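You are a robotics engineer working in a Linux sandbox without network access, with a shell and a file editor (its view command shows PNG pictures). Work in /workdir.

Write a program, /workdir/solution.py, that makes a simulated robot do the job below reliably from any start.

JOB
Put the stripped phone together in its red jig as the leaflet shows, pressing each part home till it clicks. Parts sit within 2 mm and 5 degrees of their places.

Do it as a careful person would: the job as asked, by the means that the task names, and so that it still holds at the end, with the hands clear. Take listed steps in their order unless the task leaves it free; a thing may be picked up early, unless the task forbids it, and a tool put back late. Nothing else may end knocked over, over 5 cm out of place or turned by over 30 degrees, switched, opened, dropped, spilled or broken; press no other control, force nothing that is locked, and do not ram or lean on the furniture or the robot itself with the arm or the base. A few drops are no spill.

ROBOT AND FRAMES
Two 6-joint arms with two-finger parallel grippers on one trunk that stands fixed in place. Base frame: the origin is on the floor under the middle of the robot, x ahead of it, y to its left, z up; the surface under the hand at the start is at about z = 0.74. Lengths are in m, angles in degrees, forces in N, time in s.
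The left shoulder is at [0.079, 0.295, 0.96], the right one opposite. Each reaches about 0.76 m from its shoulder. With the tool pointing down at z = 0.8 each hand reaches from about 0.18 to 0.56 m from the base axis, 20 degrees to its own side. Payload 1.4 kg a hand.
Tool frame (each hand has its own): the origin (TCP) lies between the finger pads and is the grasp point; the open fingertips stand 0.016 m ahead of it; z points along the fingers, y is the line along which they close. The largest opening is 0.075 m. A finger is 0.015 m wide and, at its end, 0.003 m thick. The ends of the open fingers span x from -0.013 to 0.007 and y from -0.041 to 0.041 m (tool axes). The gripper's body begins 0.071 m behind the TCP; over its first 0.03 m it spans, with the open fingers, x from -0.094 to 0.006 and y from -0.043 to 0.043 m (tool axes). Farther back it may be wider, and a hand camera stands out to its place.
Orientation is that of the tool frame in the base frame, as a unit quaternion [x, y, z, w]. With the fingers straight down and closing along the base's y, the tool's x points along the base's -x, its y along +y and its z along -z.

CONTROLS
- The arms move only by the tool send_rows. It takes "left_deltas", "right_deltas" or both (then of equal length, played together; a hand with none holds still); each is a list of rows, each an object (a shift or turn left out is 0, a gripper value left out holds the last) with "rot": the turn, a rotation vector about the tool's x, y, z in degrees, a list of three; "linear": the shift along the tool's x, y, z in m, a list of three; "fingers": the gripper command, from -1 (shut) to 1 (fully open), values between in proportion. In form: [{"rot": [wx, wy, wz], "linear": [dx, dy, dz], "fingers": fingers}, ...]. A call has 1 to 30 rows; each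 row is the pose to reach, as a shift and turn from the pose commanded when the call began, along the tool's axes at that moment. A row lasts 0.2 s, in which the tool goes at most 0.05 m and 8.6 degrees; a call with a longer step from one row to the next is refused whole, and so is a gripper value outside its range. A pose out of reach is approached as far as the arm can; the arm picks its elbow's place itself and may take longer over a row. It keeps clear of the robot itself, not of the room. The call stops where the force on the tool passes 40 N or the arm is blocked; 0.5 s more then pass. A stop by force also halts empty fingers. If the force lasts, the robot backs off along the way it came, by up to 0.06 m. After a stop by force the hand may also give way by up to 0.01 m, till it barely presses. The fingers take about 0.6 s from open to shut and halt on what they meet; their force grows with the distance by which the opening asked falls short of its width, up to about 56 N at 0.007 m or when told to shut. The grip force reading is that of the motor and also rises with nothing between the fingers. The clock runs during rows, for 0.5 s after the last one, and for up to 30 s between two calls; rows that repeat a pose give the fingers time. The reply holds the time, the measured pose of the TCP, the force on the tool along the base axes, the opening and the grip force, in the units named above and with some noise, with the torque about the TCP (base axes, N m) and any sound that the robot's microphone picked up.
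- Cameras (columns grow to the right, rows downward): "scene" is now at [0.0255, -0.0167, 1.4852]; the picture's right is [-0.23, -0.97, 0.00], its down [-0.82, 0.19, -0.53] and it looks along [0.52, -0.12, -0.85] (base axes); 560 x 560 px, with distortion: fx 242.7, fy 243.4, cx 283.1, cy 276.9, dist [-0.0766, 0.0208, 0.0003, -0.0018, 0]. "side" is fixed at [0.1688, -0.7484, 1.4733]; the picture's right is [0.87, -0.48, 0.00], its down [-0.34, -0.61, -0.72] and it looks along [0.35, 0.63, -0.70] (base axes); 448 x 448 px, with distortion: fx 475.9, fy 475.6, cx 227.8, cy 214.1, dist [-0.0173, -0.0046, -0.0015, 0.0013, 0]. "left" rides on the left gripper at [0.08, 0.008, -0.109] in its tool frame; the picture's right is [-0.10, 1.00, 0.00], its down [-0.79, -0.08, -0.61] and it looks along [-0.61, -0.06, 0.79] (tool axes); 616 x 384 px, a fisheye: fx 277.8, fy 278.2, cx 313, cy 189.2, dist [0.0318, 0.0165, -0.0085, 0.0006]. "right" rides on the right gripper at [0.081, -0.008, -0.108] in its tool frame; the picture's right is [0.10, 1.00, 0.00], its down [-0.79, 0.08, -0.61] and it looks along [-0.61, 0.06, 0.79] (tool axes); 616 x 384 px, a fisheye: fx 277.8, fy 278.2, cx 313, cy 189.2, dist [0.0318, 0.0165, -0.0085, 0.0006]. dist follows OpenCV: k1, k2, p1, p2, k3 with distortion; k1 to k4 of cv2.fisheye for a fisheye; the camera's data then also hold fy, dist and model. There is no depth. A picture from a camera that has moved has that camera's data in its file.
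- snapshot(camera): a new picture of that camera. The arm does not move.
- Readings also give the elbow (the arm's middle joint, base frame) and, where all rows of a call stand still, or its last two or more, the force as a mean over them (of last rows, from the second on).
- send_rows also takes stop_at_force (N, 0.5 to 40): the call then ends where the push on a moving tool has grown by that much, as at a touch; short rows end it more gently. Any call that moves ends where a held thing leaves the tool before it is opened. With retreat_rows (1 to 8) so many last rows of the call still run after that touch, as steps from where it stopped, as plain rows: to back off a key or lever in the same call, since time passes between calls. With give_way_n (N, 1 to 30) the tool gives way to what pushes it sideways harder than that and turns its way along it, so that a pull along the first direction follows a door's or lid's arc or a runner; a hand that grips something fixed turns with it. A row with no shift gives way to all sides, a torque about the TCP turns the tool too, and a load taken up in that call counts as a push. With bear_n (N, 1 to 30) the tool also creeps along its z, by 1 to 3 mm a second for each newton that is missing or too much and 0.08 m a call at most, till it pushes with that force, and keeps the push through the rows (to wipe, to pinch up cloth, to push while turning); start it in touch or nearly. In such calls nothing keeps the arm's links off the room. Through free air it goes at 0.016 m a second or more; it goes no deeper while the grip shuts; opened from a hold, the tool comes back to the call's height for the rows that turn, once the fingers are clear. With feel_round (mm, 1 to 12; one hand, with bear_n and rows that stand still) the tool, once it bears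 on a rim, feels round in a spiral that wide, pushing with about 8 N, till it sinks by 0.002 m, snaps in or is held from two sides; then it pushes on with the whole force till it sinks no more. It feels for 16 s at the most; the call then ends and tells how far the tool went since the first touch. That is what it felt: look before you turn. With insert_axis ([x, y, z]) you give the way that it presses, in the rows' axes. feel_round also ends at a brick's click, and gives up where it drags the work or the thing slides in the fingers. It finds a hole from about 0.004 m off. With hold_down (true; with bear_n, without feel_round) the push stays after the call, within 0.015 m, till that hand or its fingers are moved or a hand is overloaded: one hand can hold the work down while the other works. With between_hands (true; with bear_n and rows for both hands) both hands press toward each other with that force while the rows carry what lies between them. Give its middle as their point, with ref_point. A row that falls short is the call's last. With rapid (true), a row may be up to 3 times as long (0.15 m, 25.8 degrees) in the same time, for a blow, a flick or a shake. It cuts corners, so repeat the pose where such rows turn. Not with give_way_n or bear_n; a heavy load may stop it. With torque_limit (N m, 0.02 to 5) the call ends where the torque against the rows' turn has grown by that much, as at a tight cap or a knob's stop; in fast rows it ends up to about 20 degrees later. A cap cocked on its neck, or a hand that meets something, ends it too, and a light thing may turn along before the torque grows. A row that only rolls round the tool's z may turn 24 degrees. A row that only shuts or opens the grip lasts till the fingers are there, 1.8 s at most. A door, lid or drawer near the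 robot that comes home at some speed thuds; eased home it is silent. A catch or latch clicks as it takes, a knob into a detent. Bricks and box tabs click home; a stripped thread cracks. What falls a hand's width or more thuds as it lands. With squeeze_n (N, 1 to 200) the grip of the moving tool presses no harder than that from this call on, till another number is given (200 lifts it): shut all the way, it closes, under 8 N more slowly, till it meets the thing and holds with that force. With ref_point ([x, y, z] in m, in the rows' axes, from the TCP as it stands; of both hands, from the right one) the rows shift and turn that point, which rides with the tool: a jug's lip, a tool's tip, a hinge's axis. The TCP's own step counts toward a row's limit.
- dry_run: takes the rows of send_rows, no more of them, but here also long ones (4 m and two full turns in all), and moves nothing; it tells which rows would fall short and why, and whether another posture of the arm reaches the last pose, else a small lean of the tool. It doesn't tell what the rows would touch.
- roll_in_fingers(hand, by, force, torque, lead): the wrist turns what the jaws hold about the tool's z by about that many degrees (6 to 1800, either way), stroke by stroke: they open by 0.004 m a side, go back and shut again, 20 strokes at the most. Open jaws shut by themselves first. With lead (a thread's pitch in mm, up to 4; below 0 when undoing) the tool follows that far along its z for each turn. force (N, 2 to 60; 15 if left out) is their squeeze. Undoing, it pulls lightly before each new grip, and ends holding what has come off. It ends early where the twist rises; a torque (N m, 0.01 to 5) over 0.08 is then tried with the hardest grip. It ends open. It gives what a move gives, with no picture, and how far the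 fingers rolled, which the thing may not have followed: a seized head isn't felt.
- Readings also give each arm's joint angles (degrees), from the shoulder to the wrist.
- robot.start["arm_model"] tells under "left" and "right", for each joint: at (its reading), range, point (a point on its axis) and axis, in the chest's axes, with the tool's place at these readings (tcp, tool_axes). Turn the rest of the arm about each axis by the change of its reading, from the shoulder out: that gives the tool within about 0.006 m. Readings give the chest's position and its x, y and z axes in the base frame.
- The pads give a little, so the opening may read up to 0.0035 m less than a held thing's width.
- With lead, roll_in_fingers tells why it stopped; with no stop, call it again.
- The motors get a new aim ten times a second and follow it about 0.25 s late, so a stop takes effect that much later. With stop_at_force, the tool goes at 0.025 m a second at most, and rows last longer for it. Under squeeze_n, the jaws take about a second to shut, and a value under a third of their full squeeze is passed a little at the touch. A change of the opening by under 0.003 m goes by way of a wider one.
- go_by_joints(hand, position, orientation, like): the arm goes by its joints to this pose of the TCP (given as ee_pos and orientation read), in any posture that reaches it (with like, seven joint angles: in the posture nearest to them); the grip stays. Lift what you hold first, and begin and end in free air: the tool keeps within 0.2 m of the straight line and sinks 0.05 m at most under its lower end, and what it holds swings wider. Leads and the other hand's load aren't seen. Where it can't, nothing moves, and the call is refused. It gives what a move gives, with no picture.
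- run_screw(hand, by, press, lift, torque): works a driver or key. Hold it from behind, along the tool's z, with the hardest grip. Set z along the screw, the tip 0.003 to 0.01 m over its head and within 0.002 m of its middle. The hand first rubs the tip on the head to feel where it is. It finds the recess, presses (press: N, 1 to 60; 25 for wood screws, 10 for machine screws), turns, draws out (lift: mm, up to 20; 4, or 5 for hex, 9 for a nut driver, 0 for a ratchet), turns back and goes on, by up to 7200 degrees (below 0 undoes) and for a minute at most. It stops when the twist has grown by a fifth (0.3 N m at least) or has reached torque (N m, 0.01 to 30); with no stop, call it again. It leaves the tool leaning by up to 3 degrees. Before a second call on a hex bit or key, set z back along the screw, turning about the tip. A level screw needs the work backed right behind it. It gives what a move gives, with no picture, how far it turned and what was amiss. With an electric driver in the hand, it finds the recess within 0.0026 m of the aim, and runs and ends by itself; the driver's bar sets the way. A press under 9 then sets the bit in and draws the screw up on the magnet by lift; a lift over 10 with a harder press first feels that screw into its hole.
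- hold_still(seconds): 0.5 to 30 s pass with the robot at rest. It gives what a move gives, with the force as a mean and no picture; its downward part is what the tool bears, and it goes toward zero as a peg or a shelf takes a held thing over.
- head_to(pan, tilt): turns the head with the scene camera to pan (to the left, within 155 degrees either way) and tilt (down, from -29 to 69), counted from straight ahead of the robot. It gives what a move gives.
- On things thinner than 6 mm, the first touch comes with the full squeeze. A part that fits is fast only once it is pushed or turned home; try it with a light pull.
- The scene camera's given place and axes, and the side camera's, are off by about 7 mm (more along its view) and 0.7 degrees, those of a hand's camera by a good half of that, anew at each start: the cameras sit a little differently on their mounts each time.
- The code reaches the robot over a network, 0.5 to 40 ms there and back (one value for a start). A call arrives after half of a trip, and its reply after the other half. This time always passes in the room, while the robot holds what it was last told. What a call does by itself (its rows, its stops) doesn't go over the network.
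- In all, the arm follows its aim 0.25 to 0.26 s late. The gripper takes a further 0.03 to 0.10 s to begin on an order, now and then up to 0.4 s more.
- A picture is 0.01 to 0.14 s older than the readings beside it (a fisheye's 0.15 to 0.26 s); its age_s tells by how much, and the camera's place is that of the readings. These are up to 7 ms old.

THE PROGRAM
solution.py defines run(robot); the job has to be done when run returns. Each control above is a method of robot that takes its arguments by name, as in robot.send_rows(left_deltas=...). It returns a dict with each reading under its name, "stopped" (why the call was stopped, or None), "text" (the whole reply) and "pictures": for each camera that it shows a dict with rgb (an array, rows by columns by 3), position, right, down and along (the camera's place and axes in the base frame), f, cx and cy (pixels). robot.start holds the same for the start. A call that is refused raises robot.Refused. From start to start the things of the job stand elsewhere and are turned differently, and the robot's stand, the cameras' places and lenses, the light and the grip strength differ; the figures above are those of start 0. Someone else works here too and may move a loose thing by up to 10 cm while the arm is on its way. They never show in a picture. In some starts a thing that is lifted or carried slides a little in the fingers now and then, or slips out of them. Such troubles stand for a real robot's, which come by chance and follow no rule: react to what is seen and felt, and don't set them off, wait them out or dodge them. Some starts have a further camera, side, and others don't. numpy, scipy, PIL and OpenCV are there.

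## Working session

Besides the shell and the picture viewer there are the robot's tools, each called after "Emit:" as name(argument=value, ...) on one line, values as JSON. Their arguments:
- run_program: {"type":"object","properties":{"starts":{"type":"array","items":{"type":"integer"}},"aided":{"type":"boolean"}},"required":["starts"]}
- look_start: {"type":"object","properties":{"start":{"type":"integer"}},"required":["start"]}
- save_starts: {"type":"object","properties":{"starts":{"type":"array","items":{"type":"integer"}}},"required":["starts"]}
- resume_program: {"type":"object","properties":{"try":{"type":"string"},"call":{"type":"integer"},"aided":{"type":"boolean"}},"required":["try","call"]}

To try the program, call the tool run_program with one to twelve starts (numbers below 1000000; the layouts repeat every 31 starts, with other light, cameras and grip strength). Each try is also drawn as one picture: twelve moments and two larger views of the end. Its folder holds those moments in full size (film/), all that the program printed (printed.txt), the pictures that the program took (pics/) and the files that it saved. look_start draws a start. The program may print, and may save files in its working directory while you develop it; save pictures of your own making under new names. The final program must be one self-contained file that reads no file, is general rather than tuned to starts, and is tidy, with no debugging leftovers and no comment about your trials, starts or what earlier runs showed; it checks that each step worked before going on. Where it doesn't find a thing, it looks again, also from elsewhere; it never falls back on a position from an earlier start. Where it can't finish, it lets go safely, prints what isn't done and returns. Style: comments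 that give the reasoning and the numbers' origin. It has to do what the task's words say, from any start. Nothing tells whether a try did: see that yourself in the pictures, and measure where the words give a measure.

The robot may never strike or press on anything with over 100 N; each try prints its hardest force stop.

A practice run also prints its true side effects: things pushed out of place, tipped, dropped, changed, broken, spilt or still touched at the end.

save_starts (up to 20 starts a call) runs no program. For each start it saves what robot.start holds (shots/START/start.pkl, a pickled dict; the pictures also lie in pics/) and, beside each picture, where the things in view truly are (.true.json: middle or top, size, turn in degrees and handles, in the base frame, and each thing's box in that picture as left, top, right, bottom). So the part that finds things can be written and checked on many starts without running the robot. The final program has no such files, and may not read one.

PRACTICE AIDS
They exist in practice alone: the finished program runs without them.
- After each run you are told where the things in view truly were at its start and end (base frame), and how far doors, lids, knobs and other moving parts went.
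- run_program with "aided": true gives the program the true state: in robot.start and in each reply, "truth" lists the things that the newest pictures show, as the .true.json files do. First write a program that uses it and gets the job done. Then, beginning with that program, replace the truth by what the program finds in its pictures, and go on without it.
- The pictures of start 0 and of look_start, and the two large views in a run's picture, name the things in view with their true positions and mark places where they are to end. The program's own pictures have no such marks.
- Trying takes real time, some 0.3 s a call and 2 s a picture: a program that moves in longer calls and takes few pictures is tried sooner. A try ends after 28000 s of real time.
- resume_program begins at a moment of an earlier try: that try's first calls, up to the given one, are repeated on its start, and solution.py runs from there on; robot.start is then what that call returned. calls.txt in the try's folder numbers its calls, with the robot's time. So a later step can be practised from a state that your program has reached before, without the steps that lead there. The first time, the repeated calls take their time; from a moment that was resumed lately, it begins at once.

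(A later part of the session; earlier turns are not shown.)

Emit:
run_program(starts=[155,158,161,163,166,168,171,173,175,176,180,181])

```text
start 155: the program ran to its end; ended at 1000 s after 432 calls; force stops 0; side effects: none; picture: runs/042_start155/film.png
truly, at the start (base frame, m): main camera middle [0.437, 0.115, 0.755], turned -92.0 degrees; macro camera middle [0.435, 0.053, 0.755], turned -92.0 degrees; green main board middle [0.493, 0.175, 0.755], turned -92.0 degrees; copper shield middle [0.553, 0.049, 0.754], turned -92.0 degrees; vibration motor middle [0.439, 0.177, 0.755], turned -92.0 degrees; blue charging board middle [0.489, 0.051, 0.754], turned -92.0 degrees; black loudspeaker middle [0.557, 0.173, 0.755], turned -92.0 degrees; white phone battery middle [0.424, -0.369, 0.755], turned -83.0 degrees; orange flex strip middle [0.436, -0.475, 0.754], turned -83.0 degrees; black board cover middle [0.553, 0.111, 0.756], turned -92.0 degrees; silver inner frame middle [0.517, -0.411, 0.756], turned -83.0 degrees; grey back panel middle [0.612, -0.4, 0.754], turned -83.0 degrees; twin lens bezel middle [0.491, 0.113, 0.754], turned -92.0 degrees; bare chassis middle [0.478, -0.14, 0.75], turned -90.0 degrees; small parts rest middle [0.499, 0.113, 0.746], turned -92.0 degrees; large parts rest middle [0.521, -0.41, 0.746], turned -83.0 degrees
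truly, at the end (base frame, m): main camera middle [0.46, -0.084, 0.753], turned -90.0 degrees; macro camera middle [0.46, -0.1, 0.753], turned -90.0 degrees; green main board middle [0.486, -0.095, 0.752], turned -90.0 degrees; copper shield middle [0.49, -0.089, 0.754], turned -90.0 degrees; vibration motor middle [0.457, -0.194, 0.752], turned -89.0 degrees; blue charging board middle [0.474, -0.194, 0.752], turned -90.0 degrees; black loudspeaker middle [0.495, -0.194, 0.753], turned -88.0 degrees; white phone battery middle [0.478, -0.149, 0.753], turned -90.0 degrees; orange flex strip middle [0.475, -0.149, 0.754], turned -90.0 degrees; black board cover middle [0.478, -0.095, 0.754], turned -90.0 degrees; silver inner frame middle [0.478, -0.14, 0.754], turned -90.0 degrees; grey back panel middle [0.478, -0.14, 0.758], turned -90.0 degrees; twin lens bezel middle [0.46, -0.092, 0.76], turned -90.0 degrees; orange plug middle [0.379, 0.523, 0.745], turned -90.0 degrees; large parts rest middle [0.521, -0.41, 0.746], turned -83.0 degrees; bare chassis middle [0.478, -0.14, 0.75], turned -90.0 degrees
Setback: the left arm stopped: stopped in row 17 (left hand): the held thing left the tool; the commanded pose is now the measured one.
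All parts have clicked home.

start 158: the program ran to its end; ended at 1336 s after 553 calls; force stops 0; side effects: none; picture: runs/042_start158/film.png
truly, at the start (base frame, m): main camera middle [0.463, 0.225, 0.755], turned -120.0 degrees; macro camera middle [0.433, 0.171, 0.755], turned -120.0 degrees; green main board middle [0.541, 0.252, 0.755], turned -120.0 degrees; copper shield middle [0.535, 0.113, 0.754], turned -120.0 degrees; blue charging board middle [0.479, 0.144, 0.754], turned -120.0 degrees; black loudspeaker middle [0.596, 0.22, 0.755], turned -120.0 degrees; white phone battery middle [0.435, -0.279, 0.755], turned -100.0 degrees; orange flex strip middle [0.417, -0.383, 0.754], turned -100.0 degrees; black board cover middle [0.564, 0.167, 0.756], turned -120.0 degrees; silver inner frame middle [0.513, -0.345, 0.756], turned -100.0 degrees; grey back panel middle [0.607, -0.361, 0.754], turned -100.0 degrees; twin lens bezel middle [0.51, 0.198, 0.754], turned -120.0 degrees; small parts rest middle [0.517, 0.194, 0.746], turned -120.0 degrees; bare chassis middle [0.478, -0.09, 0.75], turned -90.0 degrees; orange plug middle [0.379, 0.573, 0.745], turned -90.0 degrees
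truly, at the end (base frame, m): main camera middle [0.46, -0.034, 0.753], turned -90.0 degrees; green main board middle [0.486, -0.045, 0.752], turned -90.0 degrees; copper shield middle [0.49, -0.039, 0.754], turned -90.0 degrees; blue charging board middle [0.475, -0.144, 0.752], turned -90.0 degrees; black loudspeaker middle [0.495, -0.144, 0.753], turned -90.0 degrees; white phone battery middle [0.478, -0.099, 0.753], turned -90.0 degrees; orange flex strip middle [0.475, -0.099, 0.754], turned -90.0 degrees; black board cover middle [0.478, -0.045, 0.754], turned -91.0 degrees; silver inner frame middle [0.478, -0.09, 0.754], turned -90.0 degrees; grey back panel middle [0.478, -0.09, 0.758], turned -90.0 degrees; twin lens bezel middle [0.46, -0.042, 0.76], turned -90.0 degrees; large parts rest middle [0.497, -0.347, 0.746], turned -107.0 degrees; small parts rest middle [0.517, 0.194, 0.746], turned -120.0 degrees; orange plug middle [0.379, 0.573, 0.745], turned -90.0 degrees; bare chassis middle [0.478, -0.09, 0.75], turned -90.0 degrees; microscope head middle [0.51, -0.67, 0.818], turned -90.0 degrees
Setback: the right arm stopped: stopped in row 10 (right hand): the held thing left the tool; the commanded pose is now the measured one.
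Setback: the right arm stopped: stopped in row 10 (right hand): the held thing left the tool; the commanded pose is now the measured one.
Setback: the right arm stopped: stopped in row 7 (right hand): the held thing left the tool; the commanded pose is now the measured one.
All parts have clicked home.

start 161: the program ran to its end; ended at 991 s after 429 calls; force stops 0; side effects: none; picture: runs/042_start161/film.png
truly, at the start (base frame, m): main camera middle [0.47, 0.137, 0.755], turned -77.0 degrees; green main board middle [0.508, 0.21, 0.755], turned -77.0 degrees; copper shield middle [0.599, 0.103, 0.754], turned -77.0 degrees; blue charging board middle [0.537, 0.089, 0.754], turned -77.0 degrees; black loudspeaker middle [0.571, 0.224, 0.755], turned -77.0 degrees; white phone battery middle [0.422, -0.272, 0.755], turned -98.0 degrees; orange flex strip middle [0.407, -0.376, 0.754], turned -98.0 degrees; black board cover middle [0.583, 0.163, 0.756], turned -77.0 degrees; silver inner frame middle [0.502, -0.336, 0.756], turned -98.0 degrees; grey back panel middle [0.597, -0.35, 0.754], turned -98.0 degrees; twin lens bezel middle [0.522, 0.149, 0.754], turned -77.0 degrees; small parts rest middle [0.53, 0.151, 0.746], turned -77.0 degrees; bare chassis middle [0.478, -0.09, 0.75], turned -90.0 degrees; orange plug middle [0.379, 0.573, 0.745], turned -90.0 degrees; large parts rest middle [0.506, -0.336, 0.746], turned -98.0 degrees
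truly, at the end (base frame, m): main camera middle [0.46, -0.034, 0.753], turned -90.0 degrees; green main board middle [0.486, -0.045, 0.752], turned -90.0 degrees; copper shield middle [0.49, -0.039, 0.754], turned -89.0 degrees; blue charging board middle [0.474, -0.144, 0.752], turned -90.0 degrees; black loudspeaker middle [0.495, -0.144, 0.753], turned -91.0 degrees; white phone battery middle [0.478, -0.099, 0.753], turned -90.0 degrees; orange flex strip middle [0.475, -0.099, 0.754], turned -90.0 degrees; black board cover middle [0.478, -0.045, 0.754], turned -90.0 degrees; silver inner frame middle [0.478, -0.09, 0.754], turned -90.0 degrees; grey back panel middle [0.478, -0.09, 0.758], turned -90.0 degrees; twin lens bezel middle [0.46, -0.043, 0.76], turned -90.0 degrees; large parts rest middle [0.501, -0.332, 0.746], turned -96.0 degrees; orange plug middle [0.379, 0.573, 0.745], turned -90.0 degrees; small parts rest middle [0.515, 0.156, 0.746], turned -78.0 degrees; bare chassis middle [0.478, -0.09, 0.75], turned -90.0 degrees; microscope head middle [0.51, -0.67, 0.818], turned -90.0 degrees
All parts have clicked home.

start 163: the program ran to its end; ended at 926 s after 400 calls; force stops 0; side effects: none; picture: runs/042_start163/film.png
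truly, at the start (base frame, m): main camera middle [0.451, 0.112, 0.755], turned -89.0 degrees; macro camera middle [0.452, 0.05, 0.755], turned -89.0 degrees; green main board middle [0.505, 0.174, 0.755], turned -89.0 degrees; copper shield middle [0.57, 0.051, 0.754], turned -89.0 degrees; vibration motor middle [0.451, 0.174, 0.755], turned -89.0 degrees; blue charging board middle [0.506, 0.05, 0.754], turned -89.0 degrees; black loudspeaker middle [0.569, 0.175, 0.755], turned -89.0 degrees; white phone battery middle [0.377, -0.384, 0.755], turned -64.0 degrees; orange flex strip middle [0.424, -0.479, 0.754], turned -64.0 degrees; black board cover middle [0.567, 0.113, 0.756], turned -89.0 degrees; silver inner frame middle [0.479, -0.392, 0.756], turned -64.0 degrees; grey back panel middle [0.566, -0.35, 0.754], turned -64.0 degrees; twin lens bezel middle [0.505, 0.112, 0.754], turned -89.0 degrees; large parts rest middle [0.483, -0.39, 0.746], turned -64.0 degrees; small parts rest middle [0.513, 0.112, 0.746], turned -89.0 degrees; microscope head middle [0.51, -0.72, 0.818], turned -90.0 degrees
truly, at the end (base frame, m): main camera middle [0.46, -0.084, 0.753], turned -91.0 degrees; macro camera middle [0.46, -0.1, 0.753], turned -90.0 degrees; green main board middle [0.486, -0.095, 0.752], turned -90.0 degrees; copper shield middle [0.49, -0.089, 0.754], turned -90.0 degrees; vibration motor middle [0.457, -0.194, 0.752], turned -89.0 degrees; blue charging board middle [0.474, -0.194, 0.752], turned -90.0 degrees; black loudspeaker middle [0.495, -0.194, 0.753], turned -90.0 degrees; white phone battery middle [0.478, -0.149, 0.753], turned -90.0 degrees; orange flex strip middle [0.475, -0.149, 0.754], turned -90.0 degrees; black board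 cover middle [0.478, -0.095, 0.754], turned -90.0 degrees; silver inner frame middle [0.478, -0.14, 0.754], turned -90.0 degrees; grey back panel middle [0.478, -0.14, 0.758], turned -90.0 degrees; twin lens bezel middle [0.46, -0.092, 0.76], turned -90.0 degrees; large parts rest middle [0.483, -0.39, 0.746], turned -64.0 degrees; orange plug middle [0.379, 0.523, 0.745], turned -90.0 degrees; bare chassis middle [0.478, -0.14, 0.75], turned -90.0 degrees
All parts have clicked home.

start 166: the program ran to its end; ended at 997 s after 437 calls; force stops 0; side effects: none; picture: runs/042_start166/film.png
truly, at the start (base frame, m): main camera middle [0.4, 0.168, 0.755], turned -108.0 degrees; macro camera middle [0.38, 0.109, 0.755], turned -108.0 degrees; green main board middle [0.471, 0.21, 0.755], turned -108.0 degrees; copper shield middle [0.492, 0.072, 0.754], turned -108.0 degrees; vibration motor middle [0.419, 0.227, 0.755], turned -108.0 degrees; blue charging board middle [0.431, 0.092, 0.754], turned -108.0 degrees; black loudspeaker middle [0.531, 0.189, 0.755], turned -108.0 degrees; white phone battery middle [0.395, -0.332, 0.755], turned -92.0 degrees; orange flex strip middle [0.391, -0.438, 0.754], turned -92.0 degrees; black board cover middle [0.51, 0.131, 0.756], turned -108.0 degrees; silver inner frame middle [0.481, -0.388, 0.756], turned -92.0 degrees; grey back panel middle [0.577, -0.392, 0.754], turned -92.0 degrees; twin lens bezel middle [0.451, 0.151, 0.754], turned -108.0 degrees; small parts rest middle [0.459, 0.148, 0.746], turned -108.0 degrees; bare chassis middle [0.478, -0.14, 0.75], turned -90.0 degrees; orange plug middle [0.379, 0.523, 0.745], turned -90.0 degrees
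truly, at the end (base frame, m): green main board middle [0.486, -0.095, 0.752], turned -91.0 degrees; copper shield middle [0.49, -0.089, 0.754], turned -90.0 degrees; blue charging board middle [0.474, -0.194, 0.752], turned -90.0 degrees; black loudspeaker middle [0.495, -0.194, 0.753], turned -90.0 degrees; white phone battery middle [0.478, -0.149, 0.753], turned -90.0 degrees; orange flex strip middle [0.475, -0.149, 0.754], turned -90.0 degrees; black board cover middle [0.478, -0.095, 0.754], turned -91.0 degrees; silver inner frame middle [0.478, -0.14, 0.754], turned -91.0 degrees; grey back panel middle [0.478, -0.14, 0.758], turned -91.0 degrees; twin lens bezel middle [0.461, -0.092, 0.76], turned -90.0 degrees; large parts rest middle [0.485, -0.388, 0.746], turned -92.0 degrees; orange plug middle [0.379, 0.523, 0.745], turned -90.0 degrees; bare chassis middle [0.478, -0.14, 0.75], turned -90.0 degrees; small parts rest middle [0.458, 0.148, 0.746], turned -109.0 degrees; microscope head middle [0.51, -0.72, 0.818], turned -90.0 degrees
Setback: the fingers missed the back panel.
All parts have clicked home.

start 168: the program ran to its end; ended at 904 s after 365 calls; force stops 0; side effects: none; picture: runs/042_start168/film.png
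truly, at the start (base frame, m): main camera middle [0.418, 0.138, 0.755], turned -55.0 degrees; macro camera middle [0.454, 0.088, 0.755], turned -55.0 degrees; green main board middle [0.426, 0.22, 0.755], turned -55.0 degrees; copper shield middle [0.55, 0.156, 0.754], turned -55.0 degrees; vibration motor middle [0.382, 0.189, 0.755], turned -55.0 degrees; blue charging board middle [0.498, 0.119, 0.754], turned -55.0 degrees; black loudspeaker middle [0.478, 0.257, 0.755], turned -55.0 degrees; white phone battery middle [0.39, -0.341, 0.755], turned -68.0 degrees; orange flex strip middle [0.43, -0.44, 0.754], turned -68.0 degrees; black board cover middle [0.512, 0.206, 0.756], turned -55.0 degrees; silver inner frame middle [0.491, -0.357, 0.756], turned -68.0 degrees; grey back panel middle [0.58, -0.321, 0.754], turned -68.0 degrees; twin lens bezel middle [0.462, 0.17, 0.754], turned -55.0 degrees; large parts rest middle [0.495, -0.355, 0.746], turned -68.0 degrees; small parts rest middle [0.468, 0.174, 0.746], turned -55.0 degrees; microscope head middle [0.51, -0.67, 0.818], turned -90.0 degrees
truly, at the end (base frame, m): main camera middle [0.46, -0.034, 0.753], turned -91.0 degrees; macro camera middle [0.46, -0.05, 0.753], turned -91.0 degrees; green main board middle [0.486, -0.045, 0.752], turned -91.0 degrees; copper shield middle [0.49, -0.039, 0.754], turned -90.0 degrees; vibration motor middle [0.457, -0.144, 0.752], turned -86.0 degrees; blue charging board middle [0.474, -0.144, 0.752], turned -91.0 degrees; black loudspeaker middle [0.495, -0.144, 0.753], turned -90.0 degrees; white phone battery middle [0.478, -0.099, 0.753], turned -90.0 degrees; orange flex strip middle [0.475, -0.099, 0.754], turned -90.0 degrees; black board cover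 middle [0.478, -0.045, 0.754], turned -91.0 degrees; silver inner frame middle [0.478, -0.09, 0.754], turned -91.0 degrees; grey back panel middle [0.478, -0.09, 0.758], turned -90.0 degrees; twin lens bezel middle [0.46, -0.042, 0.76], turned -90.0 degrees; large parts rest middle [0.495, -0.355, 0.746], turned -68.0 degrees; small parts rest middle [0.468, 0.175, 0.746], turned -54.0 degrees; orange plug middle [0.379, 0.573, 0.745], turned -90.0 degrees
All parts have clicked home.

start 171: the program ran to its end; ended at 1054 s after 441 calls; force stops 1, the hardest at 40 N; side effects: none; picture: runs/042_start171/film.png
truly, at the start (base frame, m): main camera middle [0.457, 0.213, 0.755], turned -96.0 degrees; green main board middle [0.518, 0.269, 0.755], turned -96.0 degrees; copper shield middle [0.568, 0.139, 0.754], turned -96.0 degrees; blue charging board middle [0.505, 0.146, 0.754], turned -96.0 degrees; black loudspeaker middle [0.581, 0.262, 0.755], turned -96.0 degrees; white phone battery middle [0.374, -0.295, 0.755], turned -63.0 degrees; orange flex strip middle [0.422, -0.39, 0.754], turned -63.0 degrees; black board cover middle [0.573, 0.201, 0.756], turned -96.0 degrees; silver inner frame middle [0.476, -0.302, 0.756], turned -63.0 degrees; grey back panel middle [0.562, -0.258, 0.754], turned -63.0 degrees; twin lens bezel middle [0.511, 0.208, 0.754], turned -96.0 degrees; bare chassis middle [0.478, -0.04, 0.75], turned -90.0 degrees; small parts rest middle [0.519, 0.207, 0.746], turned -96.0 degrees; large parts rest middle [0.48, -0.3, 0.746], turned -63.0 degrees; orange plug middle [0.379, 0.623, 0.745], turned -90.0 degrees
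truly, at the end (base frame, m): main camera middle [0.458, 0.02, 0.755], turned -87.0 degrees; green main board middle [0.485, 0.011, 0.754], turned -87.0 degrees; copper shield middle [0.488, 0.017, 0.756], turned -87.0 degrees; blue charging board middle [0.479, -0.089, 0.754], turned -87.0 degrees; black loudspeaker middle [0.499, -0.088, 0.755], turned -87.0 degrees; white phone battery middle [0.48, -0.044, 0.755], turned -87.0 degrees; orange flex strip middle [0.477, -0.044, 0.756], turned -87.0 degrees; black board cover middle [0.477, 0.01, 0.756], turned -88.0 degrees; silver inner frame middle [0.479, -0.035, 0.756], turned -87.0 degrees; grey back panel middle [0.479, -0.035, 0.76], turned -87.0 degrees; twin lens bezel middle [0.459, 0.012, 0.762], turned -87.0 degrees; large parts rest middle [0.48, -0.3, 0.746], turned -63.0 degrees; small parts rest middle [0.519, 0.207, 0.746], turned -96.0 degrees; orange plug middle [0.379, 0.623, 0.745], turned -90.0 degrees; bare chassis middle [0.479, -0.035, 0.752], turned -87.0 degrees; microscope head middle [0.51, -0.62, 0.818], turned -90.0 degrees
Setback: the right arm stopped: stopped in row 3 (right hand): the force on the tool passed its limit at 40 N (the readings are from after the stop); the commanded pose is now the measured one.
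Setback: the right arm stopped: stopped in row 6 (right hand): the held thing left the tool; the commanded pose is now the measured one.
All parts have clicked home.

start 173: the program ran to its end; ended at 960 s after 412 calls; force stops 0; side effects: none; picture: runs/042_start173/film.png
truly, at the start (base frame, m): main camera middle [0.378, 0.169, 0.755], turned -103.0 degrees; macro camera middle [0.364, 0.108, 0.755], turned -103.0 degrees; green main board middle [0.445, 0.217, 0.755], turned -103.0 degrees; copper shield middle [0.479, 0.081, 0.754], turned -103.0 degrees; vibration motor middle [0.392, 0.229, 0.755], turned -103.0 degrees; blue charging board middle [0.416, 0.096, 0.754], turned -103.0 degrees; black loudspeaker middle [0.507, 0.202, 0.755], turned -103.0 degrees; white phone battery middle [0.461, -0.298, 0.755], turned -85.0 degrees; orange flex strip middle [0.47, -0.403, 0.754], turned -85.0 degrees; black board cover middle [0.491, 0.142, 0.756], turned -103.0 degrees; silver inner frame middle [0.553, -0.342, 0.756], turned -85.0 degrees; grey back panel middle [0.649, -0.333, 0.754], turned -85.0 degrees; twin lens bezel middle [0.431, 0.156, 0.754], turned -103.0 degrees; small parts rest middle [0.438, 0.155, 0.746], turned -103.0 degrees; orange plug middle [0.379, 0.573, 0.745], turned -90.0 degrees; large parts rest middle [0.557, -0.341, 0.746], turned -85.0 degrees
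truly, at the end (base frame, m): main camera middle [0.46, -0.034, 0.753], turned -90.0 degrees; macro camera middle [0.46, -0.05, 0.753], turned -90.0 degrees; green main board middle [0.486, -0.045, 0.752], turned -90.0 degrees; copper shield middle [0.49, -0.039, 0.754], turned -90.0 degrees; vibration motor middle [0.457, -0.144, 0.752], turned -89.0 degrees; blue charging board middle [0.474, -0.144, 0.752], turned -90.0 degrees; black loudspeaker middle [0.495, -0.144, 0.753], turned -90.0 degrees; white phone battery middle [0.478, -0.099, 0.753], turned -90.0 degrees; orange flex strip middle [0.475, -0.099, 0.754], turned -90.0 degrees; black board cover middle [0.478, -0.045, 0.754], turned -91.0 degrees; silver inner frame middle [0.478, -0.09, 0.754], turned -90.0 degrees; grey back panel middle [0.478, -0.09, 0.758], turned -90.0 degrees; twin lens bezel middle [0.459, -0.043, 0.76], turned -90.0 degrees; small parts rest middle [0.438, 0.155, 0.746], turned -103.0 degrees; large parts rest middle [0.539, -0.341, 0.746], turned -85.0 degrees; orange plug middle [0.379, 0.573, 0.745], turned -90.0 degrees
All parts have clicked home.

start 175: the program ran to its end; ended at 967 s after 394 calls; force stops 0; side effects: none; picture: runs/042_start175/film.png
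truly, at the start (base frame, m): main camera middle [0.439, 0.156, 0.755], turned -112.0 degrees; macro camera middle [0.415, 0.099, 0.755], turned -112.0 degrees; green main board middle [0.512, 0.193, 0.755], turned -112.0 degrees; copper shield middle [0.524, 0.054, 0.754], turned -112.0 degrees; blue charging board middle [0.465, 0.078, 0.754], turned -112.0 degrees; black loudspeaker middle [0.571, 0.169, 0.755], turned -112.0 degrees; white phone battery middle [0.512, -0.301, 0.755], turned -88.0 degrees; orange flex strip middle [0.515, -0.407, 0.754], turned -88.0 degrees; black board cover middle [0.546, 0.112, 0.756], turned -112.0 degrees; silver inner frame middle [0.601, -0.351, 0.756], turned -88.0 degrees; grey back panel middle [0.697, -0.348, 0.754], turned -88.0 degrees; twin lens bezel middle [0.489, 0.136, 0.754], turned -112.0 degrees; small parts rest middle [0.496, 0.133, 0.746], turned -112.0 degrees; orange plug middle [0.429, 0.523, 0.745], turned -90.0 degrees; large parts rest middle [0.605, -0.35, 0.746], turned -88.0 degrees; microscope head middle [0.56, -0.72, 0.818], turned -90.0 degrees
truly, at the end (base frame, m): main camera middle [0.51, -0.084, 0.753], turned -90.0 degrees; green main board middle [0.536, -0.095, 0.752], turned -90.0 degrees; copper shield middle [0.54, -0.089, 0.754], turned -90.0 degrees; blue charging board middle [0.525, -0.194, 0.752], turned -90.0 degrees; black loudspeaker middle [0.545, -0.194, 0.753], turned -90.0 degrees; white phone battery middle [0.528, -0.149, 0.753], turned -90.0 degrees; orange flex strip middle [0.525, -0.149, 0.754], turned -90.0 degrees; black board cover middle [0.528, -0.095, 0.754], turned -90.0 degrees; silver inner frame middle [0.528, -0.14, 0.754], turned -90.0 degrees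; grey back panel middle [0.528, -0.14, 0.758], turned -90.0 degrees; twin lens bezel middle [0.51, -0.092, 0.76], turned -90.0 degrees; orange plug middle [0.429, 0.523, 0.745], turned -90.0 degrees; small parts rest middle [0.496, 0.133, 0.746], turned -112.0 degrees; large parts rest middle [0.589, -0.355, 0.746], turned -88.0 degrees; bare chassis middle [0.528, -0.14, 0.75], turned -90.0 degrees
Setback: the macro camera isn't there.
All parts have clicked home.

start 176: the program ran to its end; ended at 955 s after 370 calls; force stops 0; side effects: none; picture: runs/042_start176/film.png
truly, at the start (base frame, m): main camera middle [0.405, 0.182, 0.755], turned -88.0 degrees; macro camera middle [0.408, 0.12, 0.755], turned -88.0 degrees; green main board middle [0.457, 0.246, 0.755], turned -88.0 degrees; copper shield middle [0.526, 0.125, 0.754], turned -88.0 degrees; vibration motor middle [0.403, 0.244, 0.755], turned -88.0 degrees; blue charging board middle [0.462, 0.122, 0.754], turned -88.0 degrees; black loudspeaker middle [0.521, 0.249, 0.755], turned -88.0 degrees; white phone battery middle [0.396, -0.337, 0.755], turned -77.0 degrees; orange flex strip middle [0.42, -0.44, 0.754], turned -77.0 degrees; black board cover middle [0.521, 0.187, 0.756], turned -88.0 degrees; silver inner frame middle [0.493, -0.367, 0.756], turned -77.0 degrees; grey back panel middle [0.587, -0.346, 0.754], turned -77.0 degrees; twin lens bezel middle [0.459, 0.184, 0.754], turned -88.0 degrees; small parts rest middle [0.467, 0.185, 0.746], turned -88.0 degrees; large parts rest middle [0.497, -0.367, 0.746], turned -77.0 degrees; microscope head middle [0.56, -0.67, 0.818], turned -90.0 degrees
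truly, at the end (base frame, m): green main board middle [0.536, -0.045, 0.752], turned -90.0 degrees; copper shield middle [0.54, -0.039, 0.754], turned -90.0 degrees; blue charging board middle [0.524, -0.144, 0.752], turned -90.0 degrees; black loudspeaker middle [0.545, -0.144, 0.753], turned -91.0 degrees; white phone battery middle [0.528, -0.099, 0.753], turned -90.0 degrees; orange flex strip middle [0.525, -0.099, 0.754], turned -90.0 degrees; black board cover middle [0.528, -0.045, 0.754], turned -91.0 degrees; silver inner frame middle [0.528, -0.09, 0.754], turned -90.0 degrees; grey back panel middle [0.528, -0.09, 0.758], turned -90.0 degrees; twin lens bezel middle [0.51, -0.042, 0.76], turned -90.0 degrees; large parts rest middle [0.497, -0.367, 0.746], turned -77.0 degrees; small parts rest middle [0.467, 0.185, 0.746], turned -88.0 degrees; orange plug middle [0.429, 0.573, 0.745], turned -90.0 degrees; bare chassis middle [0.528, -0.09, 0.75], turned -90.0 degrees; microscope head middle [0.56, -0.67, 0.818], turned -90.0 degrees
Setback: the main board isn't there.
All parts have clicked home.

start 180: the program ran to its end; ended at 1308 s after 557 calls; force stops 0; side effects: none; picture: runs/042_start180/film.png
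truly, at the start (base frame, m): main camera middle [0.465, 0.055, 0.755], turned -60.0 degrees; macro camera middle [0.496, 0.001, 0.755], turned -60.0 degrees; green main board middle [0.481, 0.136, 0.755], turned -60.0 degrees; copper shield middle [0.598, 0.06, 0.754], turned -60.0 degrees; vibration motor middle [0.434, 0.109, 0.755], turned -60.0 degrees; blue charging board middle [0.543, 0.028, 0.754], turned -60.0 degrees; black loudspeaker middle [0.536, 0.168, 0.755], turned -60.0 degrees; white phone battery middle [0.582, -0.336, 0.755], turned -99.0 degrees; orange flex strip middle [0.566, -0.441, 0.754], turned -99.0 degrees; black board cover middle [0.565, 0.113, 0.756], turned -60.0 degrees; silver inner frame middle [0.661, -0.401, 0.756], turned -99.0 degrees; grey back panel middle [0.756, -0.415, 0.754], turned -99.0 degrees; twin lens bezel middle [0.512, 0.082, 0.754], turned -60.0 degrees; small parts rest middle [0.519, 0.086, 0.746], turned -60.0 degrees; orange plug middle [0.479, 0.523, 0.745], turned -90.0 degrees; large parts rest middle [0.665, -0.401, 0.746], turned -99.0 degrees
truly, at the end (base frame, m): main camera middle [0.56, -0.084, 0.753], turned -91.0 degrees; macro camera middle [0.56, -0.1, 0.753], turned -90.0 degrees; green main board middle [0.586, -0.095, 0.752], turned -90.0 degrees; copper shield middle [0.59, -0.089, 0.754], turned -91.0 degrees; vibration motor middle [0.557, -0.194, 0.752], turned -94.0 degrees; blue charging board middle [0.574, -0.194, 0.752], turned -90.0 degrees; black loudspeaker middle [0.595, -0.194, 0.753], turned -90.0 degrees; white phone battery middle [0.578, -0.149, 0.753], turned -90.0 degrees; orange flex strip middle [0.575, -0.149, 0.754], turned -93.0 degrees; black board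 cover middle [0.578, -0.095, 0.754], turned -90.0 degrees; silver inner frame middle [0.578, -0.14, 0.754], turned -90.0 degrees; grey back panel middle [0.578, -0.14, 0.758], turned -89.0 degrees; twin lens bezel middle [0.559, -0.092, 0.76], turned -89.0 degrees; orange plug middle [0.479, 0.523, 0.745], turned -90.0 degrees; small parts rest middle [0.514, 0.095, 0.746], turned -60.0 degrees; bare chassis middle [0.578, -0.14, 0.75], turned -90.0 degrees
Setback: the right arm stopped: stopped in row 6 (right hand): the held thing left the tool; the commanded pose is now the measured one.
Setback: the right arm stopped: stopped in row 6 (right hand): the held thing left the tool; the commanded pose is now the measured one.
Setback: the charging board isn't there.
Setback: the charging board isn't there.
Setback: the charging board isn't there.
Setback: the charging board isn't there.
Not sure: a part popped out and wasn't heard to go home again.

start 181: the program ran to its end; ended at 1019 s after 406 calls; force stops 0; side effects: none; picture: runs/042_start181/film.png
truly, at the start (base frame, m): main camera middle [0.439, 0.133, 0.755], turned -82.0 degrees; macro camera middle [0.448, 0.071, 0.755], turned -82.0 degrees; green main board middle [0.484, 0.202, 0.755], turned -82.0 degrees; copper shield middle [0.565, 0.088, 0.754], turned -82.0 degrees; vibration motor middle [0.431, 0.194, 0.755], turned -82.0 degrees; blue charging board middle [0.501, 0.079, 0.754], turned -82.0 degrees; black loudspeaker middle [0.548, 0.21, 0.755], turned -82.0 degrees; white phone battery middle [0.416, -0.29, 0.755], turned -111.0 degrees; orange flex strip middle [0.377, -0.388, 0.754], turned -111.0 degrees; black board cover middle [0.554, 0.149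, 0.756], turned -82.0 degrees; silver inner frame middle [0.479, -0.37, 0.756], turned -111.0 degrees; grey back panel middle [0.568, -0.405, 0.754], turned -111.0 degrees; twin lens bezel middle [0.493, 0.14, 0.754], turned -82.0 degrees; bare chassis middle [0.528, -0.09, 0.75], turned -90.0 degrees; small parts rest middle [0.501, 0.141, 0.746], turned -82.0 degrees; large parts rest middle [0.483, -0.372, 0.746], turned -111.0 degrees
truly, at the end (base frame, m): main camera middle [0.51, -0.034, 0.753], turned -89.0 degrees; macro camera middle [0.51, -0.05, 0.753], turned -91.0 degrees; green main board middle [0.536, -0.045, 0.752], turned -90.0 degrees; copper shield middle [0.54, -0.039, 0.754], turned -90.0 degrees; vibration motor middle [0.507, -0.144, 0.752], turned -89.0 degrees; blue charging board middle [0.524, -0.144, 0.752], turned -89.0 degrees; black loudspeaker middle [0.545, -0.144, 0.753], turned -90.0 degrees; white phone battery middle [0.528, -0.099, 0.753], turned -90.0 degrees; black board cover middle [0.528, -0.045, 0.754], turned -90.0 degrees; silver inner frame middle [0.528, -0.09, 0.754], turned -90.0 degrees; grey back panel middle [0.528, -0.09, 0.758], turned -90.0 degrees; twin lens bezel middle [0.51, -0.042, 0.76], turned -90.0 degrees; large parts rest middle [0.483, -0.372, 0.746], turned -111.0 degrees; small parts rest middle [0.5, 0.141, 0.746], turned -82.0 degrees; orange plug middle [0.429, 0.573, 0.745], turned -90.0 degrees; bare chassis middle [0.528, -0.09, 0.75], turned -90.0 degrees
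Setback: the charging board isn't there.
All parts have clicked home.
```

```bash
cd /workdir; cat dev/presses.py | head -30; cat /tmp/cs.py; for s in 171 180; do echo == $s; grep -n -i "snap\|pop\|stopped\|thud" runs/042_start$s/calls.txt | grep -v "snapshot(" | cut -c1-220; done; head -5 runs/042_start171/calls.txt | cut -c1-400
```

```text
import glob,re,sys
for f in sorted(sum([glob.glob(f'/workdir/runs/{p}*/notes.txt') for p in sys.argv[2:]],[])):
    on=False; out=[]
    for l in open(f):
        if '=====' in l: on=sys.argv[1] in l
        if not on: continue
        l=re.sub(r'\s+',' ',re.sub(r'(\d\.\d)\d+',r'\1',l.strip()))
        if l.startswith('fit') and 'TRUTH' in l: t=l.split('TRUTH')[1].split('tilt')[0]
        if l.startswith('lies'): out.append('| '+l[5:]+' T'+t)
        if l.startswith('touch'): out.append('2')
        if l.startswith('press'): out.append(l.split()[1])
        if 'heard' in l: out.append(re.search(r'heard: (\w+)',l).group(1))
        if l.startswith('HOME') and 'TRUTH' in l: out.append('=>'+l.split('TRUTH')[1])
    if out and len(out)<30: print(f.split('/')[-2].replace('start',''),' '.join(out)[:230])
import sys,glob,cv2,numpy as np
run=sys.argv[1]; a,b=int(sys.argv[2]),int(sys.argv[3]); cols=int(sys.argv[4]) if len(sys.argv)>4 else 4
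fs=[f for f in sorted(glob.glob(f'/workdir/runs/{run}/pics/*.png')) if a<=int(f.split('/')[-1].split('_')[0])<=b]
ims=[]
for f in fs:
    im=cv2.imread(f); im=(255*(im/255.)**0.75).astype(np.uint8)
    im=cv2.resize(im,(462,288),interpolation=cv2.INTER_AREA)
    cv2.putText(im,f.split('/')[-1][:-4],(5,18),0,0.6,(0,255,255),2); ims.append(im)
h,w=288,462
W=np.zeros((h*((len(ims)+cols-1)//cols),w*cols,3),np.uint8)
for k,i in enumerate(ims): W[k//cols*h:k//cols*h+h,k%cols*w:k%cols*w+w]=i
cv2.imwrite('/tmp/a.png',W); print(len(ims))
== 171
3:3 3.4 s snapshot
5:5 26.1 s snapshot
7:7 29.3 s snapshot
9:9 32.9 s snapshot
12:12 43.0 s snapshot
14:14 46.5 s snapshot
16:16 51.5 s snapshot
18:18 54.9 s snapshot
20:20 58.4 s snapshot
23:23 67.1 s snapshot
31:31 91.2 s snapshot
35:35 101.4 s snapshot
40:40 109.5 s snapshot
44:44 116.5 s snapshot
50:50 135.9 s snapshot
59:59 162.1 s snapshot
64:64 175.1 s snapshot
71:71 187.8 s snapshot
76:76 195.2 s snapshot
83:83 216.3 s snapshot
93:93 245.2 s snapshot
97:97 256.1 s snapshot
101:101 262.1 s snapshot
106:106 270.7 s snapshot
110:110 278.0 s snapshot
118:118 304.3 s snapshot
132:132 342.2 s snapshot
136:136 353.1 s snapshot
139:139 356.6 s snapshot
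144:144 364.9 s snapshot
151:151 387.0 s snapshot
163:163 419.6 s snapshot
167:167 430.0 s snapshot
172:172 438.2 s snapshot
176:176 443.2 s snapshot
182:182 463.2 s snapshot
193:193 494.3 s snapshot
197:197 504.2 s snapshot
205:205 519.5 s snapshot
214:214 537.0 s snapshot
218:218 542.0 s snapshot
224:224 557.8 s snapshot
234:234 587.6 s snapshot
238:238 597.0 s snapshot
242:242 602.8 s snapshot
246:246 607.7 s snapshot
252:252 623.7 s snapshot
260:260 643.2 s snapshot
266:266 653.7 s snapshot
269:269 657.3 s snapshot
273:273 662.1 s snapshot
279:279 678.6 s snapshot
287:287 697.4 s snapshot
291:291 703.4 s snapshot
295:295 710.0 s snapshot
302:302 732.4 s snapshot
316:316 768.0 s snapshot
321:321 781.8 s snapshot
326:326 790.0 s snapshot
329:329 793.6 s snapshot
338:338 812.5 s snapshot
344:344 826.9 s snapshot
354:354 847.3 s snapshot
359:359 856.3 s snapshot
372:372 886.4 s snapshot
375:375 908.5 s snapshot
380:380 921.8 s snapshot
383:383 925.5 s snapshot
387:387 930.8 s snapshot
389:389 935.4 s snapshot
394:394 945.7 s snapshot
404:404 968.5 s snapshot
407:407 972.2 s snapshot
412:412 978.5 s snapshot
419:419 999.3 s snapshot
428:428 1025.7 s snapshot
433:433 1038.6 s snapshot
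== 180
3:3 2.6 s snapshot
5:5 25.1 s snapshot
7:7 28.4 s snapshot
9:9 31.9 s snapshot
12:12 40.4 s snapshot
14:14 43.7 s snapshot
16:16 48.5 s snapshot
18:18 51.8 s snapshot
20:20 55.3 s snapshot
23:23 65.0 s snapshot
34:34 94.0 s snapshot
38:38 105.0 s snapshot
41:41 108.4 s snapshot
45:45 116.2 s snapshot
53:53 139.0 s snapshot
62:62 167.3 s snapshot
67:67 182.8 s snapshot
71:71 188.9 s snapshot
75:75 195.5 s snapshot
81:81 216.6 s snapshot
89:89 241.5 s snapshot
93:93 253.2 s snapshot
98:98 261.8 s snapshot
102:102 269.7 s snapshot
109:109 293.4 s snapshot
117:117 309.3 s snapshot
119:119 314.4 s snapshot
134:134 352.3 s snapshot
138:138 363.7 s snapshot
141:141 367.1 s snapshot
146:146 379.4 s snapshot
154:154 404.4 s snapshot
158:158 415.7 s snapshot
161:161 419.1 s snapshot
165:165 427.4 s snapshot
173:173 450.9 s snapshot
181:181 475.3 s snapshot
185:185 486.2 s snapshot
192:192 499.1 s snapshot
196:196 507.2 s snapshot
203:203 529.0 s snapshot
211:211 554.2 s snapshot
215:215 564.8 s snapshot
219:219 570.8 s snapshot
223:223 579.0 s snapshot
228:228 591.0 s snapshot
233:233 602.0 s snapshot
239:239 613.4 s snapshot
244:244 619.4 s snapshot
249:249 637.7 s snapshot
258:258 659.1 s snapshot
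260:260 665.8 s snapshot
267:267 683.0 s snapshot
272:272 691.7 s snapshot
275:275 695.1 s snapshot
278:278 698.6 s snapshot
287:287 717.2 s snapshot
296:296 732.2 s snapshot
299:299 743.7 s snapshot
302:302 755.0 s snapshot
310:310 766.4 s snapshot
313:313 778.2 s snapshot
315:315 782.6 s snapshot
324:324 801.0 s snapshot
326:326 803.9 s snapshot
330:330 818.0 s snapshot
341:341 850.3 s snapshot
345:345 861.2 s snapshot
348:348 865.0 s snapshot
352:352 870.9 s snapshot
357:357 885.4 s snapshot
366:366 900.6 s snapshot
368:368 903.8 s snapshot
377:377 919.0 s snapshot
379:379 924.6 s snapshot
384:384 936.9 s snapshot
387:387 940.9 s snapshot
391:391 947.0 s snapshot
393:393 950.5 s snapshot
401:401 961.5 s snapshot
403:403 965.2 s snapshot
412:412 983.1 s snapshot
420:420 996.8 s snapshot
423:423 1004.7 s snapshot
432:432 1026.5 s snapshot
443:443 1050.5 s snapshot
452:452 1069.4 s snapshot
456:456 1075.5 s snapshot
459:459 1079.2 s snapshot
465:465 1087.7 s snapshot
470:470 1102.3 s snapshot
481:481 1131.8 s snapshot
489:489 1156.1 s snapshot
493:493 1167.1 s snapshot
499:499 1177.8 s snapshot
503:503 1185.7 s snapshot
508:508 1198.3 s snapshot
517:517 1217.5 s snapshot
526:526 1241.7 s snapshot
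534:534 1257.2 s snapshot
537:537 1265.0 s snapshot
546:546 1286.7 s snapshot
548:548 1289.8 s snapshot
556:556 1303.7 s snapshot
1 1.6 s go_by_joints
2 3.4 s go_by_joints
3 3.4 s snapshot
4 26.0 s send_rows
5 26.1 s snapshot
```

View /workdir/runs/042_start171/film.png

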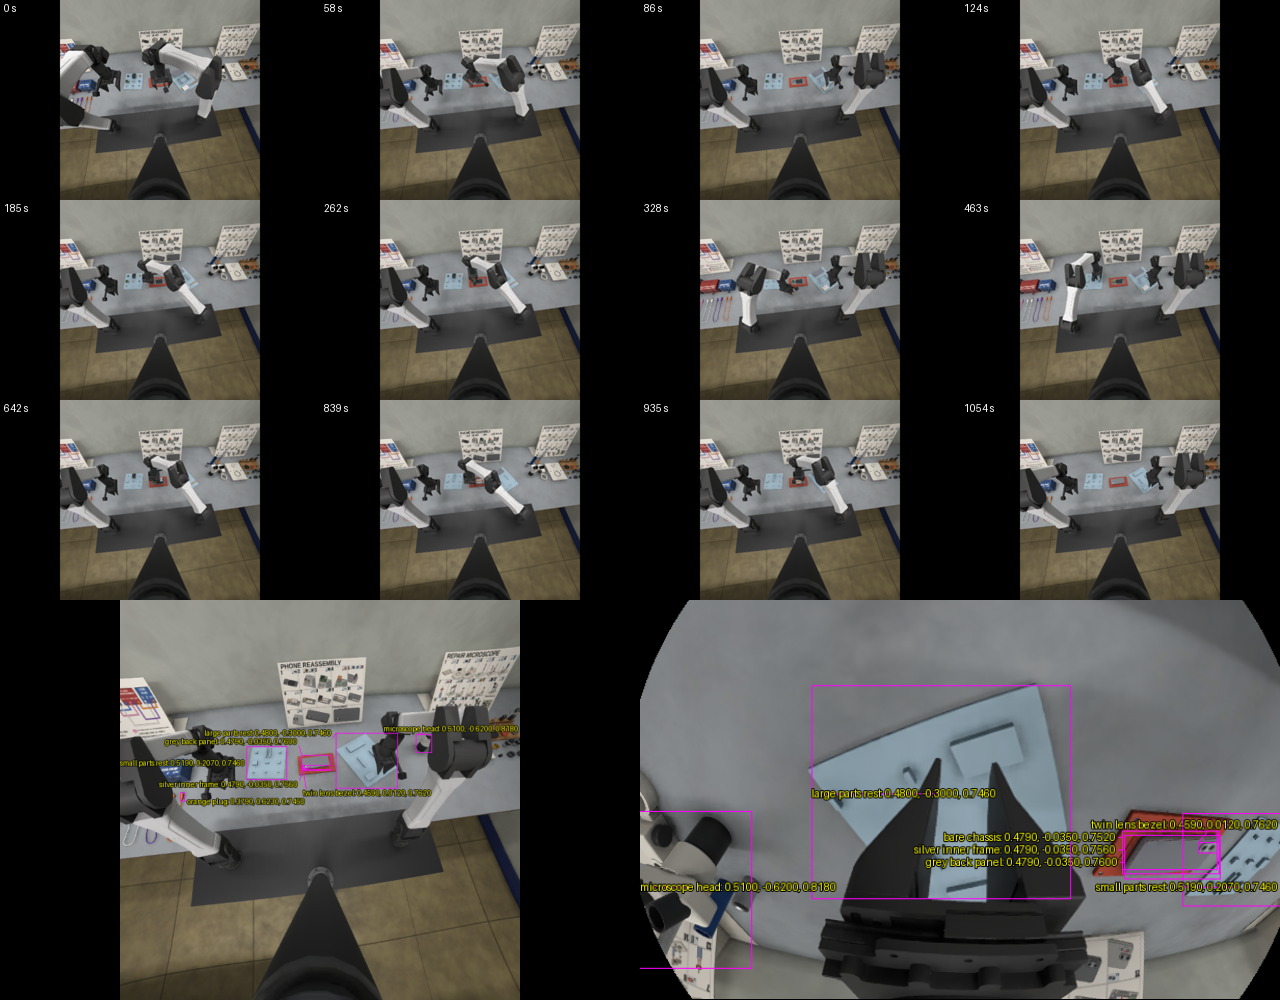

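```bash
cd /workdir; sed -n 330,441p runs/042_start171/calls.txt | tr '\n' ';'; ls runs/042_start171; python3 /tmp/cs.py 042_start171 326 441 4
```

```text
330 797.1 s send_rows;331 799.4 s send_rows;332 801.8 s send_rows;333 802.7 s send_rows;334 803.9 s send_rows;335 804.8 s send_rows;336 811.7 s send_rows;337 812.5 s send_rows;338 812.5 s snapshot;339 815.4 s send_rows;340 816.3 s send_rows;341 819.1 s send_rows;342 825.6 s send_rows;343 826.9 s send_rows;344 826.9 s snapshot;345 829.9 s send_rows;346 832.2 s send_rows;347 834.6 s send_rows;348 837.0 s send_rows;349 839.4 s send_rows;350 841.7 s send_rows;351 844.0 s send_rows;352 846.4 s send_rows;353 847.3 s send_rows;354 847.3 s snapshot;355 850.7 s send_rows;356 853.0 s send_rows;357 855.4 s send_rows;358 856.3 s send_rows;359 856.3 s snapshot;360 859.1 s send_rows;361 861.4 s send_rows;362 862.5 s send_rows;363 863.5 s send_rows;364 864.2 s go_by_joints;365 865.3 s send_rows;366 866.1 s go_by_joints;367 873.0 s send_rows;368 874.7 s send_rows;369 875.7 s send_rows;370 880.6 s send_rows;371 886.4 s send_rows;372 886.4 s snapshot;373 902.7 s send_rows;374 908.5 s send_rows;375 908.5 s snapshot;376 911.9 s send_rows;377 913.9 s send_rows;378 920.5 s send_rows;379 921.8 s send_rows;380 921.8 s snapshot;381 924.5 s send_rows;382 925.5 s send_rows;383 925.5 s snapshot;384 927.0 s send_rows;385 928.0 s send_rows;386 930.8 s send_rows;387 930.8 s snapshot;388 935.4 s send_rows;389 935.4 s snapshot;390 938.5 s send_rows;391 939.5 s send_rows;392 940.6 s send_rows;393 945.6 s send_rows;394 945.7 s snapshot;395 948.6 s send_rows;396 950.9 s send_rows;397 951.9 s send_rows;398 954.2 s send_rows;399 956.5 s send_rows;400 958.9 s send_rows;401 959.8 s send_rows;402 962.8 s send_rows;403 968.5 s send_rows;404 968.5 s snapshot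;405 971.2 s send_rows;406 972.1 s send_rows;407 972.2 s snapshot;408 973.4 s send_rows;409 974.6 s send_rows;410 975.5 s send_rows;411 978.4 s send_rows;412 978.5 s snapshot;413 983.1 s send_rows;414 986.0 s send_rows;415 987.0 s send_rows;416 988.1 s send_rows;417 993.5 s send_rows;418 999.3 s send_rows;419 999.3 s snapshot;420 1002.0 s send_rows;421 1002.9 s send_rows;422 1006.1 s send_rows;423 1012.9 s send_rows;424 1014.2 s send_rows;425 1015.1 s send_rows;426 1020.5 s send_rows;427 1025.7 s send_rows;428 1025.7 s snapshot;429 1029.0 s send_rows;430 1030.9 s send_rows;431 1037.5 s send_rows;432 1038.6 s send_rows;433 1038.6 s snapshot;434 1041.2 s send_rows;435 1042.8 s send_rows;436 1044.3 s send_rows;437 1045.5 s go_by_joints;438 1046.7 s send_rows;439 1047.8 s send_rows;440 1048.5 s go_by_joints;441 1054.1 s send_rows;calls.txt
film
film.png
pics
printed.txt
solution.py
18
```

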